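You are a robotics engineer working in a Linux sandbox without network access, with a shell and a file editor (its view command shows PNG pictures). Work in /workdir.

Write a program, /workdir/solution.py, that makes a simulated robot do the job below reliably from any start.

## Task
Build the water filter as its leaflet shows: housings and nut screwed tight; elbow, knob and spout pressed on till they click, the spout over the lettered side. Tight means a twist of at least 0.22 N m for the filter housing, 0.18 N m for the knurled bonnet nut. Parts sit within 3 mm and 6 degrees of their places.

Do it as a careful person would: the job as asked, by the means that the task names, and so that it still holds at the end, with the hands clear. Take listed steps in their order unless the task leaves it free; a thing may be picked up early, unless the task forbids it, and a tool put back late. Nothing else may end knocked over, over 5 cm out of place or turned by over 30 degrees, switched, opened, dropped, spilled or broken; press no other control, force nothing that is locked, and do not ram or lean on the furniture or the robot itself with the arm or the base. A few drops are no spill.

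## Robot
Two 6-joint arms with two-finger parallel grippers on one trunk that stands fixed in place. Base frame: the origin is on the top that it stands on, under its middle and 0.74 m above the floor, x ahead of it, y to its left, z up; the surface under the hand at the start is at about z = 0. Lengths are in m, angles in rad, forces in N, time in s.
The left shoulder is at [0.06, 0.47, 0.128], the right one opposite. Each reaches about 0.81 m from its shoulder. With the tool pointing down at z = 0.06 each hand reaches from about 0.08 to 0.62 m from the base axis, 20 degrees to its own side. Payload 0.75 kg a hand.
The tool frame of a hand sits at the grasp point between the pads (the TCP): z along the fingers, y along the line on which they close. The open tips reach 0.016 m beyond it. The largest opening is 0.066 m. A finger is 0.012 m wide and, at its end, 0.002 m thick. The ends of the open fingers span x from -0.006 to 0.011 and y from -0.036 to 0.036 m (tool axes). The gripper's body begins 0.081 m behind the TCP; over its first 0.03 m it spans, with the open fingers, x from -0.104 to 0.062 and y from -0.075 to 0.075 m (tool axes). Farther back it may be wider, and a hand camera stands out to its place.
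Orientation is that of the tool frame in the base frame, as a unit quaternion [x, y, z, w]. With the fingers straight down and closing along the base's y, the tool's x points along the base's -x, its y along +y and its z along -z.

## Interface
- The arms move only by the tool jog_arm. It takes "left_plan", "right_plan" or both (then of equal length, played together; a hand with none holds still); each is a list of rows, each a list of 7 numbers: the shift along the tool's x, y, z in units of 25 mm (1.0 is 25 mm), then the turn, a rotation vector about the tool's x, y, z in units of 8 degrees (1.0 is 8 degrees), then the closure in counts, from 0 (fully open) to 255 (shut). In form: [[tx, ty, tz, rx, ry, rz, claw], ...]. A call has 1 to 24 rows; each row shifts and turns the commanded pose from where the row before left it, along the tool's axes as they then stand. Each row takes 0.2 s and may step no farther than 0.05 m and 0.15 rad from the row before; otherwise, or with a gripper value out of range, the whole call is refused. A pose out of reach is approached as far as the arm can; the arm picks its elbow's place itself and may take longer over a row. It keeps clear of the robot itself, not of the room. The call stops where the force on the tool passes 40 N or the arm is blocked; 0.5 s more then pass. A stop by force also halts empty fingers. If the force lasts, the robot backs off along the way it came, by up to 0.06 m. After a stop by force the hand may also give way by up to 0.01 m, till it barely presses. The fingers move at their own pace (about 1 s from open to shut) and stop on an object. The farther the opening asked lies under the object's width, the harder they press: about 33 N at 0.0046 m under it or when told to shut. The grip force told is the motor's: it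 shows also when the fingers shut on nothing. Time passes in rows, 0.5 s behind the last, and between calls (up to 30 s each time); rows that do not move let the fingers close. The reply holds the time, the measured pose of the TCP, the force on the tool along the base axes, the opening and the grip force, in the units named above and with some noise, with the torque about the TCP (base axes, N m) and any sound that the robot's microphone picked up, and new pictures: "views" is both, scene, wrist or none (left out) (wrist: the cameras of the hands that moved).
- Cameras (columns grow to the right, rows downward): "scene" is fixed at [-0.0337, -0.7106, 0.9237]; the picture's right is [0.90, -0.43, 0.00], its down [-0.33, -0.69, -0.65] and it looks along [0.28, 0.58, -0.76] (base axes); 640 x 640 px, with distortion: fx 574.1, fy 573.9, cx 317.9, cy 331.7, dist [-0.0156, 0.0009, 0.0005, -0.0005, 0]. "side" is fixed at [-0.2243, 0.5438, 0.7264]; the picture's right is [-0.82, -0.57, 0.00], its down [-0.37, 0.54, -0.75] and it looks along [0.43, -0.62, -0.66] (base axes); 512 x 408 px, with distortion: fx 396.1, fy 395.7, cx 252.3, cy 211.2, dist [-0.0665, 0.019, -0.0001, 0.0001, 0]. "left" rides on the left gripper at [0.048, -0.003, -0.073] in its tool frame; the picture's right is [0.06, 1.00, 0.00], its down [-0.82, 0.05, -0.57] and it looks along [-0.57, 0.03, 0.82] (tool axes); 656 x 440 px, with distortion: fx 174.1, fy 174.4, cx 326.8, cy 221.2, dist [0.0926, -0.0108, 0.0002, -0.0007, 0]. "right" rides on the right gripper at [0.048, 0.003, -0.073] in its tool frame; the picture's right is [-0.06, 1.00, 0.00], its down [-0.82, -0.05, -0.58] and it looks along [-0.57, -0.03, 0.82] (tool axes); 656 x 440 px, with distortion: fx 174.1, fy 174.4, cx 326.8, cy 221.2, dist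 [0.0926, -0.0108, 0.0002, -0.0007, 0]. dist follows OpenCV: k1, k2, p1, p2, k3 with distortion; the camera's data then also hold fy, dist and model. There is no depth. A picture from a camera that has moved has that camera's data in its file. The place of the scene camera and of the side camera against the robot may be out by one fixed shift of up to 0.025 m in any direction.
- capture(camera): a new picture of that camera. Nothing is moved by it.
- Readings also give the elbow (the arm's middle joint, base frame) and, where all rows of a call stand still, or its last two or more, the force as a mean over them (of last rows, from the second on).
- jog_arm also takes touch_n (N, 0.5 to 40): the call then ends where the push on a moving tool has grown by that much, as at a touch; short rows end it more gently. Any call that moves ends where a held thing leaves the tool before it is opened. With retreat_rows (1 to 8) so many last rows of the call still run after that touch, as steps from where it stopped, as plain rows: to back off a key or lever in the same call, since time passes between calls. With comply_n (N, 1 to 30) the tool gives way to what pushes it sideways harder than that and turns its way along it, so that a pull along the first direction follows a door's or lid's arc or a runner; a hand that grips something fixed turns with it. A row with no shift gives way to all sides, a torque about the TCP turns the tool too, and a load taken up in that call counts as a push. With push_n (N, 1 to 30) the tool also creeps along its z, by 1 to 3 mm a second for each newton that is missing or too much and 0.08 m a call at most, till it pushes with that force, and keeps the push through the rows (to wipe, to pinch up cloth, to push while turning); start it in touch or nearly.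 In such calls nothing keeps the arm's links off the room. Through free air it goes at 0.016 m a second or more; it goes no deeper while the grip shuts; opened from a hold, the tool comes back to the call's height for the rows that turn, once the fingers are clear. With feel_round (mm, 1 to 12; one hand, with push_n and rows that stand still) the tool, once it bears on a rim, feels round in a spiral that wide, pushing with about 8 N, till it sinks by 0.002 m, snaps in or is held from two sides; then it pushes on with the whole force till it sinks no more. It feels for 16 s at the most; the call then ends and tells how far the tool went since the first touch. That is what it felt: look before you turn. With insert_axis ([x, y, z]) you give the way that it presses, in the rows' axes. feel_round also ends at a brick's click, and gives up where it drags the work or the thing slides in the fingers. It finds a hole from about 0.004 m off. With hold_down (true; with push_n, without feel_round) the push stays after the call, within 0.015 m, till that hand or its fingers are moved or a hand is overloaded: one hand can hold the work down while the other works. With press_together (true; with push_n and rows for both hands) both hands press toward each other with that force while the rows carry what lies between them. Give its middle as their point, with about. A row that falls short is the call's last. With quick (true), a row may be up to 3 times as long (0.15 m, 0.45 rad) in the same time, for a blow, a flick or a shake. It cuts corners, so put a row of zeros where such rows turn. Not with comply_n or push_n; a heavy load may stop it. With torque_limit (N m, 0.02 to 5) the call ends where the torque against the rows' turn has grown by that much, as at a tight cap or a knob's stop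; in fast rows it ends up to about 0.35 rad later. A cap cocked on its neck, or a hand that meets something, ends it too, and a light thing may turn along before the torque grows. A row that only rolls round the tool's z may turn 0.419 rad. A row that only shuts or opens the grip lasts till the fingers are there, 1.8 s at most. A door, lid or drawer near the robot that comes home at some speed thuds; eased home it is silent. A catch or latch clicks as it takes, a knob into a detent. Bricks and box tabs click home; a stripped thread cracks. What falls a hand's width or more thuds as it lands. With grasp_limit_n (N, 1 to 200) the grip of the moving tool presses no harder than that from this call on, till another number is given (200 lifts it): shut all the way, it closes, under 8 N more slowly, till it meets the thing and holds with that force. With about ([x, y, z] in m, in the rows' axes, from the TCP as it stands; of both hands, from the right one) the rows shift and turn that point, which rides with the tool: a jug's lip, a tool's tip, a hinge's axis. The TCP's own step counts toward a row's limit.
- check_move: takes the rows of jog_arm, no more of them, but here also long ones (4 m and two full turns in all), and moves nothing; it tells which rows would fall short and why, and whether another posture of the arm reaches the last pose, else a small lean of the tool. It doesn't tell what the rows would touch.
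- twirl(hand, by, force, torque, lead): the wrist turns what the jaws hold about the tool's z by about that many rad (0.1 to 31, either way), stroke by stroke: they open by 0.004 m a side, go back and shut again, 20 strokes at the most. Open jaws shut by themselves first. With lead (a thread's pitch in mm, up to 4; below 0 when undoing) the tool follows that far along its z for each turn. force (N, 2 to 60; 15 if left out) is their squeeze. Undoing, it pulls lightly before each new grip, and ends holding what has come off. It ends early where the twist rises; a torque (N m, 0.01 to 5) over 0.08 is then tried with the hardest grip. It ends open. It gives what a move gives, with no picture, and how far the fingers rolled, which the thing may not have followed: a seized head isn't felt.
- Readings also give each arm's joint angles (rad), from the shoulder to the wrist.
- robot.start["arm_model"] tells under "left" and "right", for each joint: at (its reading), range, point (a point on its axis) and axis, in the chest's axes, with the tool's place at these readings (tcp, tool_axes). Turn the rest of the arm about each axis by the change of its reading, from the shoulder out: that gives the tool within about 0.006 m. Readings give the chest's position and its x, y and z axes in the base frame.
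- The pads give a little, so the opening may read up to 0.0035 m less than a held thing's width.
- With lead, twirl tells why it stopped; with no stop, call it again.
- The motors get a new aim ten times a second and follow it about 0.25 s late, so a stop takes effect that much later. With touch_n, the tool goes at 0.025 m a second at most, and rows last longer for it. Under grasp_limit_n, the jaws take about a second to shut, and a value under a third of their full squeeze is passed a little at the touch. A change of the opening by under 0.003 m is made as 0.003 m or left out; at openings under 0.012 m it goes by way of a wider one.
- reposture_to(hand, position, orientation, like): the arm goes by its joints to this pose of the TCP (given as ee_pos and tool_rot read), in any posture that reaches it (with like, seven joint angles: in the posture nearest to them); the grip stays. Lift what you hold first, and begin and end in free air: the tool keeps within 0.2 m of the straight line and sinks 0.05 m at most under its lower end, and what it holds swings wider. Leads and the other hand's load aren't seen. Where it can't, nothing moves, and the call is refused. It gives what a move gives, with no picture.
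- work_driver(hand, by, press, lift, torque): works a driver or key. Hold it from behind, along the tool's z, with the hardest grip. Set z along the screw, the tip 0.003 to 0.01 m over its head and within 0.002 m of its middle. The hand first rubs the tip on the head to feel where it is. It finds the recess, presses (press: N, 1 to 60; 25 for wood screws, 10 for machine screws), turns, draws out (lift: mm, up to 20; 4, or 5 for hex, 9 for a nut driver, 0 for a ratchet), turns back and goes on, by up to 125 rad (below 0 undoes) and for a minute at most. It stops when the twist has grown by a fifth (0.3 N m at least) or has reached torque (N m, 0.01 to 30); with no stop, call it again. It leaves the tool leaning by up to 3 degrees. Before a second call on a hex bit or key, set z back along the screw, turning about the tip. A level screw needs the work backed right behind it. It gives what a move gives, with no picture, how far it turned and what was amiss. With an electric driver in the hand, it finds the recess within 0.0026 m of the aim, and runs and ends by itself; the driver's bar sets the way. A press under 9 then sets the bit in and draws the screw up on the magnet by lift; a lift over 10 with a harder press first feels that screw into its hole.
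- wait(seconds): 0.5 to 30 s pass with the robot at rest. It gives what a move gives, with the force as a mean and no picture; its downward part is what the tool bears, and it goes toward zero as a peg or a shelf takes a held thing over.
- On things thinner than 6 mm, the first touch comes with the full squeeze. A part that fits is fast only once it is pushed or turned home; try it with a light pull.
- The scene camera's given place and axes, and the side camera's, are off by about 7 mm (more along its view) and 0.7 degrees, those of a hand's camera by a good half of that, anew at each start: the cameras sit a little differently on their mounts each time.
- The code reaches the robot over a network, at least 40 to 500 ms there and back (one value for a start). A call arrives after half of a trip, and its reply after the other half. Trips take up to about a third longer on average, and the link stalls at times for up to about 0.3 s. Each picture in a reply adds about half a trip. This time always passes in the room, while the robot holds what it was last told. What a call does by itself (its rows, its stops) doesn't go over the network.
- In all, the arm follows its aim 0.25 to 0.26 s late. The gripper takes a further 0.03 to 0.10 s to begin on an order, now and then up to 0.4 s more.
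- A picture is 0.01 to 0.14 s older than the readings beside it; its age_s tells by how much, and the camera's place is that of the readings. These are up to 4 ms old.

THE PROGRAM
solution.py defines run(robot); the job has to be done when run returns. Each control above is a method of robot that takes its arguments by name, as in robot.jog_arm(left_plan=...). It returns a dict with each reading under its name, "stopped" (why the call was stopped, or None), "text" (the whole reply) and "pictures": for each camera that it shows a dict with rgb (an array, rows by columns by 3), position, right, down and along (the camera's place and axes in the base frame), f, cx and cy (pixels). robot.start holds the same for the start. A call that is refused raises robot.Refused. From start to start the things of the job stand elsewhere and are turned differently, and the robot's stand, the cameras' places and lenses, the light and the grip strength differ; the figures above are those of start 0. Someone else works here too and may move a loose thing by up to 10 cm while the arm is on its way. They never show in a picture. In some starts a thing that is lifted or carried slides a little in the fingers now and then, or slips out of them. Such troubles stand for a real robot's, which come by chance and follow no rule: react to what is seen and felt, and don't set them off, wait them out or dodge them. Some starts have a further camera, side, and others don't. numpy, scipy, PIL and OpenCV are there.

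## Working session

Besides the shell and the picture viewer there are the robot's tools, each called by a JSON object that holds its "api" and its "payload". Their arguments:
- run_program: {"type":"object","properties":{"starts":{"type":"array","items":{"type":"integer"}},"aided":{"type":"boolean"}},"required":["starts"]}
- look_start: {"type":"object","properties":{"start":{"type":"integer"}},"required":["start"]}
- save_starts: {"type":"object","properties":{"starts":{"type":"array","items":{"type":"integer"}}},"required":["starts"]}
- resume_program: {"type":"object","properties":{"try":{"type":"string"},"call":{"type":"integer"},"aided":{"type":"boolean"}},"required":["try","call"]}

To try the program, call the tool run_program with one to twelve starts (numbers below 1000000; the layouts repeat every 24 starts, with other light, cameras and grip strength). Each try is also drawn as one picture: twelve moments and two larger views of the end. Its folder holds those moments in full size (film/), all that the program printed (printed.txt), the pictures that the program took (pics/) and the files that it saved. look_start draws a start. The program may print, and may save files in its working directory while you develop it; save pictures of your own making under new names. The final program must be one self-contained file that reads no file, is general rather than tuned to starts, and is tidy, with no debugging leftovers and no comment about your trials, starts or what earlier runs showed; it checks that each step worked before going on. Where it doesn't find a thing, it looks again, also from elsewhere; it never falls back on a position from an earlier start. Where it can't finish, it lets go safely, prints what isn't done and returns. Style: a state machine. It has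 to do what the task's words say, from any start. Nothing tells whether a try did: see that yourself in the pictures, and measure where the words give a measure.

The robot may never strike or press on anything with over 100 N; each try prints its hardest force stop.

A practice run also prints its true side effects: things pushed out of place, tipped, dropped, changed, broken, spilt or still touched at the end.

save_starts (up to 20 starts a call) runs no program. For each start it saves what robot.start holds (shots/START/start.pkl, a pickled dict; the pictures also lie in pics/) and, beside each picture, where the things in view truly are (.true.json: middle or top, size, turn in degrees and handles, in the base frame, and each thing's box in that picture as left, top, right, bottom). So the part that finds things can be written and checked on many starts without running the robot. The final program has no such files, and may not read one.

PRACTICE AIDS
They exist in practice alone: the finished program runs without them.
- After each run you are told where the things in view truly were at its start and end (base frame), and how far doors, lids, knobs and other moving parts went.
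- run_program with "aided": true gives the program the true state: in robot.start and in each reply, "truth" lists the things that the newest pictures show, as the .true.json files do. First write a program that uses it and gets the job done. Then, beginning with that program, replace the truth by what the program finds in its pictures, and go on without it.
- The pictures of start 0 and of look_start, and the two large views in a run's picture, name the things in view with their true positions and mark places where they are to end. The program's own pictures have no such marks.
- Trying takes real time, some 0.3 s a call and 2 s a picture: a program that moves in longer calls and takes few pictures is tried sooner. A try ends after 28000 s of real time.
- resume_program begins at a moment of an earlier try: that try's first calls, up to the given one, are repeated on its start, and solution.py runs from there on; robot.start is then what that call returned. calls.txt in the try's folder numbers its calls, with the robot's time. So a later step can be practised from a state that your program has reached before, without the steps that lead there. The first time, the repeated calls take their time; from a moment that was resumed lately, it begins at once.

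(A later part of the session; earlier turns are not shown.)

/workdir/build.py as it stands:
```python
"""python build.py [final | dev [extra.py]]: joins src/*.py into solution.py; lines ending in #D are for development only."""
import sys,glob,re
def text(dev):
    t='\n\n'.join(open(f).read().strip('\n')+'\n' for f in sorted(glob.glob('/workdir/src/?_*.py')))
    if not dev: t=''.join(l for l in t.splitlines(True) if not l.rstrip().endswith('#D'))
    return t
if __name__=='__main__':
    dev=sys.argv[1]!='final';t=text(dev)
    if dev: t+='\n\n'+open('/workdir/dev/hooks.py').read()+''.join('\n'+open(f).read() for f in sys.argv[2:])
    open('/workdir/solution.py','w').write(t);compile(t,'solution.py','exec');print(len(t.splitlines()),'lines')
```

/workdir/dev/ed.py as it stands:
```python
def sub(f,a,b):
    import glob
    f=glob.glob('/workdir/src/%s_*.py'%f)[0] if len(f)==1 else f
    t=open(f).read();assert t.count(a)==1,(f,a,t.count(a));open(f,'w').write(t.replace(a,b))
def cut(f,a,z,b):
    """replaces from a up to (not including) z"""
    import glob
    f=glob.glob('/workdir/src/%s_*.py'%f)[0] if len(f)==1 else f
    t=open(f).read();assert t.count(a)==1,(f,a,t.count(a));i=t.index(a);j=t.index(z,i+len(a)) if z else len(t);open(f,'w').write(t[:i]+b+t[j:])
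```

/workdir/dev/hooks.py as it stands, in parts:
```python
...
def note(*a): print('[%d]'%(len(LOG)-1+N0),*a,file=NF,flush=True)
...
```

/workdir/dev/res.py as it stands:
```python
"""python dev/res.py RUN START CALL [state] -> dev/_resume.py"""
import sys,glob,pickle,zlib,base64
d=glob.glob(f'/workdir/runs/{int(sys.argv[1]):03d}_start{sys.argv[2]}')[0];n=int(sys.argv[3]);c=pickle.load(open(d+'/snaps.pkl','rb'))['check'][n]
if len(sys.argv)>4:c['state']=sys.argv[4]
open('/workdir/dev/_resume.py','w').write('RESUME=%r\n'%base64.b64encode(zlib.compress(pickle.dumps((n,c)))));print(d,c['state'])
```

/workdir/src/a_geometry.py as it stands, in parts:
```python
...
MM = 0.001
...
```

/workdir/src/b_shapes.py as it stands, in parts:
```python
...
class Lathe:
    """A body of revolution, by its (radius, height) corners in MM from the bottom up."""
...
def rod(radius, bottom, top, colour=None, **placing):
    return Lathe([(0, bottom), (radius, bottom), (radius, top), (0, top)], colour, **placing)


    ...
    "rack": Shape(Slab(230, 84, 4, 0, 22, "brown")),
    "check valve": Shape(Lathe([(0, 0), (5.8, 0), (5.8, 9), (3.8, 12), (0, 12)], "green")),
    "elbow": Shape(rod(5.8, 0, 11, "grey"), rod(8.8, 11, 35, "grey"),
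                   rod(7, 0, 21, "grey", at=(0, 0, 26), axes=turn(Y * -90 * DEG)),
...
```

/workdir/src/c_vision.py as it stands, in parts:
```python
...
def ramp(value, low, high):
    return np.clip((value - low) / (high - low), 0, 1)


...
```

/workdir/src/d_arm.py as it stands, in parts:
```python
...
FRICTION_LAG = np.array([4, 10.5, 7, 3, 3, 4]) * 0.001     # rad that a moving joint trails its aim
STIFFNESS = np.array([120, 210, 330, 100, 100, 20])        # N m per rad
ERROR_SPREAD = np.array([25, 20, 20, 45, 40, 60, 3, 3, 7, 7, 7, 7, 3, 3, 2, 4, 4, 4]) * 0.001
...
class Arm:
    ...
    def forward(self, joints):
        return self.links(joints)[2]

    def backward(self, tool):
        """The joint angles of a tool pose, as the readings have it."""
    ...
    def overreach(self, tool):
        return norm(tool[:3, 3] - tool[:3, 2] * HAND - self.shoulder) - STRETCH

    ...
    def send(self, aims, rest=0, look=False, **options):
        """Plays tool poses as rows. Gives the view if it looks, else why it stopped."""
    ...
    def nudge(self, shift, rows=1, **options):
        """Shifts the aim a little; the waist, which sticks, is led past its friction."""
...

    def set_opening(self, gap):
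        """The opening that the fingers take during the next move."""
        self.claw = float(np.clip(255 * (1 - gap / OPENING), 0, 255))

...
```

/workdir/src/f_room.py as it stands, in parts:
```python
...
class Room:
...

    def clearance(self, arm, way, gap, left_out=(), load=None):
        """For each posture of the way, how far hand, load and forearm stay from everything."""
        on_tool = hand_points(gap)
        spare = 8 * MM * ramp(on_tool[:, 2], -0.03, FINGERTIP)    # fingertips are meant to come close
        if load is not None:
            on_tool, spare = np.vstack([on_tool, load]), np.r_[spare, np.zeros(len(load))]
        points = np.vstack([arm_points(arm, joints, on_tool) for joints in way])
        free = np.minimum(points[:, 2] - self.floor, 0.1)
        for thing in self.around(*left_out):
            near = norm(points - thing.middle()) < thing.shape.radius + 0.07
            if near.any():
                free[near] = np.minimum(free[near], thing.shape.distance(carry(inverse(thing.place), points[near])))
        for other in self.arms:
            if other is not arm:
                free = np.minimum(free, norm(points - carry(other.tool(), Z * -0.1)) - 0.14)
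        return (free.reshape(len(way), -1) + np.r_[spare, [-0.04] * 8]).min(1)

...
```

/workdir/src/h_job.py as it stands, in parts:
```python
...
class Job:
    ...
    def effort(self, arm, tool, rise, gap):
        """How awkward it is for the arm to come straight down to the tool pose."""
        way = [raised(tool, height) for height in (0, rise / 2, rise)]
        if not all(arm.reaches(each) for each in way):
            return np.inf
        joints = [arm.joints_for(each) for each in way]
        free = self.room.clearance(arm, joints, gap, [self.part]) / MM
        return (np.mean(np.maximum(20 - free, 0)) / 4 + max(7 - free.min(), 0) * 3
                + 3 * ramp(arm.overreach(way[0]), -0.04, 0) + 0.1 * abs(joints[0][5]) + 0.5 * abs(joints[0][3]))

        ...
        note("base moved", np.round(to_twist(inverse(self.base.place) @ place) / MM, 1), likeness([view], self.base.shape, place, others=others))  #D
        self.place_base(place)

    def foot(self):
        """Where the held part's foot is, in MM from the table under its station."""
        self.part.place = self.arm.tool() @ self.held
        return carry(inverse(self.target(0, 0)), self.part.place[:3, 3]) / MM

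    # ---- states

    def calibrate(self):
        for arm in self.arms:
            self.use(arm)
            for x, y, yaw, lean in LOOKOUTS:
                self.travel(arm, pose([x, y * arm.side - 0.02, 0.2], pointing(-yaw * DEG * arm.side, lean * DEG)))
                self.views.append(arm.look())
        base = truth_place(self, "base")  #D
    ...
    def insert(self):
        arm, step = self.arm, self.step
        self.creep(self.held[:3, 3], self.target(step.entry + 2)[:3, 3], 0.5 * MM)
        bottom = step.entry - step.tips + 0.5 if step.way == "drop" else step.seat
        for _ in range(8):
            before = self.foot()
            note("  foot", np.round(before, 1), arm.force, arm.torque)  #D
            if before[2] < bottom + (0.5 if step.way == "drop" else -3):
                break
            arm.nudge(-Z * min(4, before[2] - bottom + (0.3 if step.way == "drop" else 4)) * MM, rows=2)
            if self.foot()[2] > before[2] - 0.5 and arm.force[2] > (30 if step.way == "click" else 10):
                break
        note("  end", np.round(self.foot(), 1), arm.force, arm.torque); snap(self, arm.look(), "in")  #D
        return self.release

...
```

```bash
cd /workdir/dev; python - <<'E'
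from ed import *
sub('d','[120, 210, 330, 100, 100, 20]','[120, 265, 260, 100, 100, 20]')
sub('d','    def set_opening','''    def push(self, force, **options):
        """Adds so many newtons of downward push by winding up each joint's spring."""
        height = self.forward(self.joints)[2, 3]
        levers = np.array([self.forward(self.joints + step)[2, 3] - height for step in np.eye(6) * 1e-4]) / 1e-4
        return self.send([self.forward(self.backward(self.aim) - levers * force / STIFFNESS)], **options)

    def set_opening''')
sub('f','''    def clearance(self, arm, way, gap, left_out=(), load=None):''','''    def clearance(self, arm, way, gap, left_out=(), load=None, alone=False):''')
sub('f','if other is not arm:','if other is not arm and not alone:')
sub('h','gap, [self.part]) / MM','gap, [self.part], alone=True) / MM')
sub('h','3 * ramp(arm.overreach(way[0]), -0.04, 0)','4 * ramp(arm.overreach(way[0]), -0.06, 0)')
sub('b','rod(5.8, 0, 11, "grey"), rod(8.8, 11, 35, "grey"),','rod(5.8, 0, 11, "grey"), Lathe([(0, 11), (8.6, 11), (8.6, 33.5), (7.2, 35), (0, 35)], "grey"),')
sub('b','[(0, 0), (5.8, 0), (5.8, 9), (3.8, 12), (0, 12)]','[(0, 0), (5.6, 0), (5.6, 8.5), (3.4, 12), (0, 12)]')
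cut('h','        bottom = step.entry - step.tips + 0.5 if','        note("  end"','''        if step.way == "drop":
            self.sink(step.entry - step.tips + 1, 8)
        elif step.way == "click":
            self.sink(step.seat - 6, 31)
        else:
            self.sink(step.seat - 6, 11)
''')
sub('h','    # ---- states','''    def sink(self, bottom, force):
        """Lowers the held part till its foot is that low, it clicks or the push has grown to the force."""
        arm, stalled = self.arm, False
        arm.heard = ""
        for _ in range(20):
            above = self.foot()[2] - bottom
            note("  foot", np.round(self.foot(), 1), arm.force, arm.torque)  #D
            if above < 0.3 or "click" in arm.heard or stalled and arm.force[2] > force:
                break
            stride = min(above + 0.3, 4)
            if stalled:
                arm.push(4)
            else:
                arm.nudge(-Z * stride * MM, rows=2)
            stalled = self.foot()[2] - bottom > above - stride / 3

    # ---- states''')
E
cd ..; grep "== plan" runs/010_start2/notes.txt; python dev/res.py 10 2 77; python build.py dev dev/_resume.py
```

```text
[38] == plan check valve t 82.0 real 87
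[62] == plan elbow t 145.6 real 139
[89] == plan gasket t 189.1 real 182Traceback (most recent call last):
  File "/workdir/dev/res.py", line 3, in <module>
    d=glob.glob(f'/workdir/runs/{int(sys.argv[1]):03d}_start{sys.argv[2]}')[0];n=int(sys.argv[3]);c=pickle.load(open(d+'/snaps.pkl','rb'))['check'][n]
                                                                                                    ~~~~~~~~~~~~~~~~~~~~~~~~~~~~~~~~~~~~~~~~~~~~~~~^^^
KeyError: 77
Traceback (most recent call last):
  File "/workdir/build.py", line 9, in <module>
    if dev: t+='\n\n'+open('/workdir/dev/hooks.py').read()+''.join('\n'+open(f).read() for f in sys.argv[2:])
                                                           ~~~~~~~^^^^^^^^^^^^^^^^^^^^^^^^^^^^^^^^^^^^^^^^^^^
  File "/workdir/build.py", line 9, in <genexpr>
    if dev: t+='\n\n'+open('/workdir/dev/hooks.py').read()+''.join('\n'+open(f).read() for f in sys.argv[2:])
                                                                        ~~~~^^^
FileNotFoundError: [Errno 2] No such file or directory: 'dev/_resume.py'
```

```bash
cd /workdir; sed -n '1,2p;73p' runs/010_start2/calls.txt | cut -c1-120; python dev/res.py 10 2 73; python build.py dev dev/_resume.py
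```

```text
1 3.8 s jog_arm
2 6.1 s jog_arm
73 168.2 s jog_arm
/workdir/runs/010_start2 insert
1247 lines
```

{"api": "resume_program", "payload": {"try": "010_start2", "call": 73, "aided": true}}

```text
start 2: the program ran to its end; ended at 343 s after 100 calls; force stops 0; side effects: filter cartridge1 is still touched; picture: runs/011_start2/film.png
truly, at the start (base frame, m): filter base middle [0.151, -0.059, 0.028], turned -89.0 degrees; green check valve middle [0.256, 0.154, 0.006], turned -74.0 degrees; red gasket middle [0.053, 0.255, 0.014], turned -75.0 degrees; pleated sediment cartridge middle [0.161, 0.22, 0.043], turned -129.0 degrees; cartridge stopper middle [0.251, -0.382, 0.024], turned -100.0 degrees; red gasket middle [0.077, 0.166, 0.014], turned -75.0 degrees; carbon cartridge middle [0.327, 0.209, 0.043], turned -120.0 degrees; cartridge stopper middle [0.242, -0.432, 0.024], turned -100.0 degrees; brass valve core middle [0.061, -0.29, 0.023], turned -115.0 degrees; spout collar middle [0.024, -0.171, 0.008], turned -125.0 degrees; inlet elbow middle [0.263, -0.316, 0.029], turned -100.0 degrees; filter housing middle [0.368, 0.132, 0.065], turned -65.0 degrees; filter housing middle [0.419, 0.231, 0.065], turned -118.0 degrees; knurled bonnet nut middle [0.308, -0.176, 0.007], turned -77.0 degrees; blue tap knob middle [0.355, -0.369, 0.012], turned -112.0 degrees; gooseneck spout middle [0.211, -0.482, 0.072], turned -100.0 degrees
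truly, at the end (base frame, m): filter base middle [0.151, -0.059, 0.028], turned -89.0 degrees; red gasket middle [0.149, 0.018, 0.04], turned -37.0 degrees; pleated sediment cartridge middle [0.15, 0.017, 0.087], turned -58.0 degrees; cartridge stopper middle [0.251, -0.383, 0.024], turned -100.0 degrees; red gasket middle [0.15, -0.067, 0.04], turned -71.0 degrees; carbon cartridge middle [0.16, -0.085, 0.133], turned -120.0 degrees; cartridge stopper middle [0.242, -0.432, 0.024], turned -100.0 degrees; brass valve core middle [0.061, -0.29, 0.023], turned -115.0 degrees; spout collar middle [0.024, -0.171, 0.008], turned -125.0 degrees; inlet elbow middle [0.149, 0.082, 0.061], turned -90.0 degrees; filter housing middle [0.368, 0.132, 0.065], turned -65.0 degrees; filter housing middle [0.419, 0.231, 0.065], turned -118.0 degrees; knurled bonnet nut middle [0.308, -0.176, 0.007], turned -77.0 degrees; blue tap knob middle [0.355, -0.369, 0.012], turned -112.0 degrees; gooseneck spout middle [0.211, -0.482, 0.072], turned -100.0 degrees; fittings rack middle [0.248, -0.397, 0.011], turned -100.0 degrees
    ainv = _umath_linalg.inv(a, signature=signature)
    raise LinAlgError("Singular matrix")
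numpy.linalg.LinAlgError: Singular matrix
```

```bash
cd /workdir && wc -l src/*.py dev/*.py build.py && ls runs 2>/dev/null; ls
```

```text
   80 src/a_geometry.py
  240 src/b_shapes.py
  209 src/c_vision.py
  184 src/d_arm.py
   77 src/e_calibration.py
   85 src/f_room.py
  280 src/h_job.py
    1 dev/_resume.py
   49 dev/c1.py
    9 dev/c2.py
   28 dev/c3.py
   18 dev/cam0.py
    9 dev/ed.py
   88 dev/ef.py
   76 dev/hooks.py
   32 dev/k1.py
   34 dev/kin.py
   16 dev/lib.py
   10 dev/mont.py
    5 dev/res.py
   11 dev/sn.py
   28 dev/stat.py
    9 dev/t1.py
   23 dev/t2.py
   33 dev/t3.py
    7 dev/t4.py
    5 dev/t5.py
   19 dev/ut.py
   11 dev/v1.py
   15 dev/v2.py
   16 dev/v3.py
   39 dev/x0.py
   71 dev/x1.py
   10 build.py
 1827 total
003_start1
004_start0
005_start0
005_start24
005_start48
005_start72
006_start0
007_start0
008_start0
009_start2
009_start3
010_start2
010_start3
011_start2
build.py
dev
pics
runs
shots
solution.py
src
start0
view
```

```bash
cd /workdir && cat src/a_geometry.py src/b_shapes.py
```

```text
"""Builds the water filter of the leaflet with two arms and their hand cameras.

The arms' readings are first calibrated against the filter base. Each part is then
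found by matching its model to the pictures, picked, measured in the fingers, set
in, fastened and looked at again. The class Job at the end is the state machine.
Poses are 4 x 4 matrices in the base frame; lengths are metres unless marked MM.
"""
import copy
from dataclasses import dataclass

import cv2
import numpy as np
from scipy.optimize import least_squares
from scipy.spatial.transform import Rotation

# ---------------------------------------------------------------- geometry

MM = 0.001
DEG = np.pi / 180
X, Y, Z = np.eye(3)


def turn(vector):
    """The rotation matrix of a rotation vector."""
    return cv2.Rodrigues(np.asarray(vector, float))[0]


def pose(at=(0, 0, 0), axes=np.eye(3)):
    result = np.eye(4)
    result[:3, :3], result[:3, 3] = axes, at
    return result


def spun(angle):
    return pose(axes=turn(Z * angle))


def inverse(place):
    return pose(-place[:3, 3] @ place[:3, :3], place[:3, :3].T)


def carry(place, points):
    return points @ place[:3, :3].T + place[:3, 3]


def raised(place, height):
    return pose(Z * height) @ place


def from_twist(twist):
    return pose(twist[:3], turn(twist[3:]))


def to_twist(place):
    return np.r_[place[:3, 3], Rotation.from_matrix(place[:3, :3]).as_rotvec()]


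def norm(vectors):
    return np.linalg.norm(vectors, axis=-1)


def unit(vectors):
    return vectors / (norm(vectors)[..., None] + 1e-12)


def wrap(angle):
    return (angle + np.pi) % (2 * np.pi) - np.pi


def heading(place):
    return np.arctan2(place[1, 0], place[0, 0])


def tilt(place):
    return np.arccos(np.clip(place[2, 2], -1, 1))


def pointing(yaw, lean=0.0):
    """Tool axes with the fingers down; a lean below 0 lowers the camera's side."""
    return turn(Z * yaw) @ turn(Y * (np.pi + lean))
# ------------------------------------------------------------------ shapes
# A solid gives its outline (points, tangents as long as the points lie apart,
# outward normals), tells what it hides from an eye and how far points are from it.


class Lathe:
    """A body of revolution, by its (radius, height) corners in MM from the bottom up."""

    def __init__(self, corners, colour=None, at=(0, 0, 0), axes=np.eye(3), rims=True):
        self.corners = np.array(corners, float) * MM
        self.colour, self.place = colour, pose(np.array(at) * MM, axes)
        self.sides = np.diff(self.corners, axis=0)
        self.faces = unit(self.sides[:, ::-1] * [1, -1])
        between = unit(np.vstack([self.faces[:1], self.faces]) + np.vstack([self.faces, self.faces[-1:]]))
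        between[0] += (0, 1)
        self.rims = [self.circle(corner, normal) for corner, normal in zip(self.corners, between)
                     if rims and corner[0] > 0]
        self.skin = np.hstack([self.circle(corner + side / 2, face)[:, ::2]
                               for corner, side, face in zip(self.corners, self.sides, self.faces)])

    @staticmethod
    def circle(corner, normal):
        count = 2 * int(np.clip(corner[0] / MM, 6, 20))
        angles = np.arange(count) * 2 * np.pi / count
        out = np.c_[np.cos(angles), np.sin(angles), 0 * angles]
        return np.array([out * corner[0] + Z * corner[1], np.cross(Z, out) * corner[0] * angles[1],
                         out * normal[0] + Z * normal[1]])

    def outline(self, eye):
        lines = [np.zeros((3, 0, 3))] + self.rims
        for corner, side, face in zip(self.corners, self.sides, self.faces):
            grazing = (corner @ face - eye[2] * face[1]) / (face[0] * norm(eye[:2]) + 1e-12)
            if face[0] < 0.9 or abs(grazing) > 0.95:
                continue
            count = int(np.clip(norm(side) / (4 * MM), 1, 12))
            along = corner + (np.arange(count)[:, None] + 0.5) / count * side
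            flat = np.array(np.broadcast_arrays(along, side / count, face))
            for sign in (-1, 1):
                angle = np.arctan2(eye[1], eye[0]) + sign * np.arccos(grazing)
                lines.append(flat @ [[np.cos(angle), np.sin(angle), 0], Z])
        return np.hstack(lines)

    def hides(self, points, eye):
        (x, y, z), (dx, dy, dz) = points.T, (eye - points).T
        hidden = np.zeros(len(points), bool)
        with np.errstate(all="ignore"):
            for (r0, z0), (r1, z1) in zip(self.corners, self.corners[1:]):
                if z0 == z1:
                    t = (z0 - z) / dz
                    r = np.hypot(x + t * dx, y + t * dy)
                    hidden |= (t > 0) & (t < 1) & ((r - r0) * (r - r1) < 0)
                    continue
                slope = (r1 - r0) / (z1 - z0)
                r, dr = r0 + slope * (z - z0), slope * dz
                a, b = dx * dx + dy * dy - dr * dr, x * dx + y * dy - r * dr
                root = np.sqrt(b * b - a * (x * x + y * y - r * r))
                for t in ((-b - root) / a, (-b + root) / a):
                    hidden |= (t > 0) & (t < 1) & ((z + t * dz - z0) * (z + t * dz - z1) < 0)
        return hidden

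    def distance(self, points):
        (radius, top), bottom = self.corners.max(0), self.corners[:, 1].min()
        return outside(np.c_[norm(points[:, :2]) - radius,
                             np.maximum(points[:, 2] - top, bottom - points[:, 2])])


class Slab:
    """A plate with rounded corners: length, width, corner radius, bottom and top in MM."""

    def __init__(self, length, width, corner, bottom, top, colour=None, at=(0, 0, 0), axes=np.eye(3)):
        self.half = np.array([length, width, top - bottom]) * MM / 2
        self.colour = colour
        self.place = pose(np.array(at) * MM, axes) @ pose(Z * (top + bottom) * MM / 2)
        rim, corner = [], corner * MM
        for side in range(4):
            out, along, _ = turn(Z * side * np.pi / 2).T
            depth, span = self.half[side % 2], self.half[1 - side % 2] - corner
            steps, step = np.linspace(-span, span, int(span / (3.5 * MM)) + 2, retstep=True)
            rim += [(out * depth + along * s, along * step, out + Z) for s in steps]
            for angle in np.array([22.5, 45, 67.5]) * DEG:
                normal = turn(Z * angle) @ out
                rim.append((out * (depth - corner) + along * span + normal * corner,
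                            np.cross(Z, normal) * corner * 0.4, normal + Z))
        self.rims = np.tile(np.array(rim).transpose(1, 0, 2), (1, 2, 1))
        self.rims[0, :, 2] = np.repeat([self.half[2], -self.half[2]], len(rim))
        spots = [(u, v, 1) for u in np.linspace(-0.9, 0.9, 12) for v in (-0.75, 0.75)]
        self.skin = np.array(np.broadcast_arrays(spots * self.half, X, Z))

    def outline(self, eye):
        return self.rims

    def hides(self, points, eye):
        with np.errstate(all="ignore"):
            a, b = (-self.half - points) / (eye - points), (self.half - points) / (eye - points)
        return np.maximum(np.minimum(a, b).max(1), 0) < np.minimum(np.maximum(a, b).min(1), 1)

    def distance(self, points):
        return outside(abs(points) - self.half)


class Wires:
    """Straight edges, by their two ends in MM, that hide nothing."""

    def __init__(self, ends):
        self.colour, self.place, lines = None, pose(), []
        for start, end in np.array(ends) * MM:
            count = int(norm(end - start) / (3.5 * MM))
            lines += [(point, (end - start) / count, Z) for point in np.linspace(start, end, count + 2)[1:-1]]
        self.skin = np.array(lines).transpose(1, 0, 2)

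    def outline(self, eye):
        return self.skin

    def hides(self, points, eye):
        return np.zeros(len(points), bool)


def outside(excess):
    """The signed distance from a box, given how far points lie beyond its sides."""
    return norm(np.maximum(excess, 0)) + np.minimum(excess.max(1), 0)


def rod(radius, bottom, top, colour=None, **placing):
    return Lathe([(0, bottom), (radius, bottom), (radius, top), (0, top)], colour, **placing)


class Shape:
    """Solids joined into one thing. Its z is its axis, its origin the middle of its foot."""

    def __init__(self, *solids):
        self.solids = solids
        self.hull = np.vstack([carry(s.place, np.hstack([s.outline(X), s.skin])[0]) for s in solids])
        self.middle = (self.hull.min(0) + self.hull.max(0)) / 2
        self.radius = norm(self.hull - self.middle).max()

    def hides(self, points, eye):
        hidden = np.zeros(len(points), bool)
        for solid in self.solids:
            back = inverse(solid.place)
            hidden |= solid.hides(carry(back, points), carry(back, eye))
        return hidden

    def distance(self, points):
        return np.min([s.distance(carry(inverse(s.place), points)) for s in self.solids], axis=0)

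    def gather(self, solids, lines, eye):
        """Joins lines of the solids; gives points, tangents and which of them the eye sees."""
        points = np.vstack([carry(s.place, line[0]) for s, line in zip(solids, lines)])
        tangents, normals = np.hstack([line[1:] @ s.place[:3, :3].T for s, line in zip(solids, lines)])
        return points, tangents, ~self.hides(points + normals * 0.3 * MM, eye)

    def outline(self, eye):
        lines = [s.outline(carry(inverse(s.place), eye)) for s in self.solids]
        points, tangents, seen = self.gather(self.solids, lines, eye)
        return points[seen], tangents[seen]

    def patches(self, eye):
        """Points of known colour that the eye sees, with their colours' names."""
        points, _, seen = self.gather(self.solids, [s.skin for s in self.solids], eye)
        colours = np.concatenate([[s.colour or ""] * s.skin.shape[1] for s in self.solids])
        seen &= colours != ""
        return points[seen], colours[seen]


def socket(x, radius, bore, top, colour=None):
    return Lathe([(radius, 30), (radius, top), (bore, top), (0, top)], colour, at=(x, 0, 0))


def boss(x):
    return Lathe([(23, 30), (23, 44), (5.1, 44), (5.1, 56), (0, 56)], at=(x, 0, 0))


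def cartridge(colour):
    cap = [(6.8, 0), (17, 0), (17, 6), (6.8, 6)]
    return Shape(Lathe(cap, "blue"), Lathe([(16.5, 6), (16.5, 30), (16.5, 55), (16.5, 79)], colour, rims=False),
                 Lathe(cap, "blue", at=(0, 0, 79)))


def gooseneck():
    """The spout's tube: up from the sleeve, then over toward -y and down again."""
    angles = np.linspace(0, np.pi, 7)
    bends = np.vstack([(0, 0, 37), np.c_[0 * angles, 26 * np.cos(angles) - 26, 98.5 + 26 * np.sin(angles)],
                       (0, -52, 86)])
    for start, step in zip(bends, np.diff(bends, axis=0)):
        yield Lathe([(4.5, 0), (4.5, norm(step))], at=start, rims=False,
                    axes=turn(X * np.arctan2(-step[1], step[2])))


INLET, SEDIMENT, CARBON, TAP, OUTLET = -134, -76, 9, 74, 130    # MM along the base
FINGER_EDGES = np.array([[(7.6, 34.66, 17.0), (15.9, 52.78, -24.3)], [(5.6, 32.82, 16.8), (-5.2, 33.13, 13.0)],
                         [(-2.15, 33.08, 14.5), (-22.4, 38.75, -40.65)]])
OPEN_FINGERS = Shape(Wires(FINGER_EDGES), Wires(FINGER_EDGES * [1, -1, 1]))
SHAPES = {
    "robot": Shape(rod(55, 0, 120), rod(45, 120, 800, at=(-10, 0, 0)),
                   *[rod(radius, 0, top, at=(60, y, 0)) for y in (-470, 470) for radius, top in ((105, 15), (70, 160))]),
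    "leaflet": Shape(Slab(300, 450, 2, -20, 0, at=(456, -410, 141), axes=turn(Y * -70 * DEG))),
    "base": Shape(Slab(310, 90, 10.5, 3, 30, "pale"), boss(SEDIMENT), boss(CARBON), socket(INLET, 11, 6.55, 54),
                  socket(TAP, 11.5, 7.9, 52), socket(OUTLET, 10.5, 6.7, 46)),
    "rack": Shape(Slab(230, 84, 4, 0, 22, "brown")),
    "check valve": Shape(Lathe([(0, 0), (5.6, 0), (5.6, 8.5), (3.4, 12), (0, 12)], "green")),
    "elbow": Shape(rod(5.8, 0, 11, "grey"), Lathe([(0, 11), (8.6, 11), (8.6, 33.5), (7.2, 35), (0, 35)], "grey"),
                   rod(7, 0, 21, "grey", at=(0, 0, 26), axes=turn(Y * -90 * DEG)),
                   rod(5.2, 21, 24, "blue", at=(0, 0, 26), axes=turn(Y * -90 * DEG))),
    "gasket": Shape(Lathe([(24.5, 0), (29, 0), (29, 5), (24.5, 5), (24.5, 0)], "red")),
    "sediment cartridge": cartridge("pale"),
    "carbon cartridge": cartridge("black"),
    "stopper": Shape(rod(5.5, 0, 9, "grey"), rod(13, 9, 12, "grey"), rod(7, 12, 22, "grey")),
    "housing": Shape(Lathe([(28.5, 0), (28.5, 116), (0, 116)], "glass"), rod(18, 116, 130, "blue")),
    "valve core": Shape(rod(7.7, 0, 24, "brass"), rod(3.5, 24, 46, "brass")),
    "bonnet nut": Shape(Lathe([(12.5, 0), (16.7, 0), (16.7, 13), (4.2, 13), (0, 13)])),
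    "knob": Shape(rod(9, 0, 10, "blue"), rod(15.3, 10, 23, "blue")),
    "collar": Shape(Lathe([(12.5, 0), (18, 0), (15, 16), (11.3, 16), (12.5, 0)])),
    "spout": Shape(rod(5.8, 0, 14), rod(15, 14, 17), rod(7, 17, 37), *gooseneck()),
}


class Thing:
    """Something on the table; its place is None while it is not known."""

    def __init__(self, kind, place=None):
        self.kind, self.shape, self.place = kind, SHAPES[kind], place

    def middle(self):
        return carry(self.place, self.shape.middle)

    def hides(self, points, eye):
        hidden = np.zeros(len(points), bool)
        near = norm(np.cross(unit(points - eye), self.middle() - eye)) < self.shape.radius
        if near.any():
            back = inverse(self.place)
            hidden[near] = self.shape.hides(carry(back, points[near]), carry(back, eye))
        return hidden


def finger_corners(gap, side):
    """Corners round one finger and its slide, in the tool's axes."""
    corners = [(x, gap / 2 / MM + y, z) for xs, ys, z in
               (((-5, 7), (0, 2), 16), ((-27, 23), (6, 35), -56), ((-18, 21), (8, 38), -81))
               for x in xs for y in ys]
    return np.array(corners) * [1, side, 1] * MM
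```

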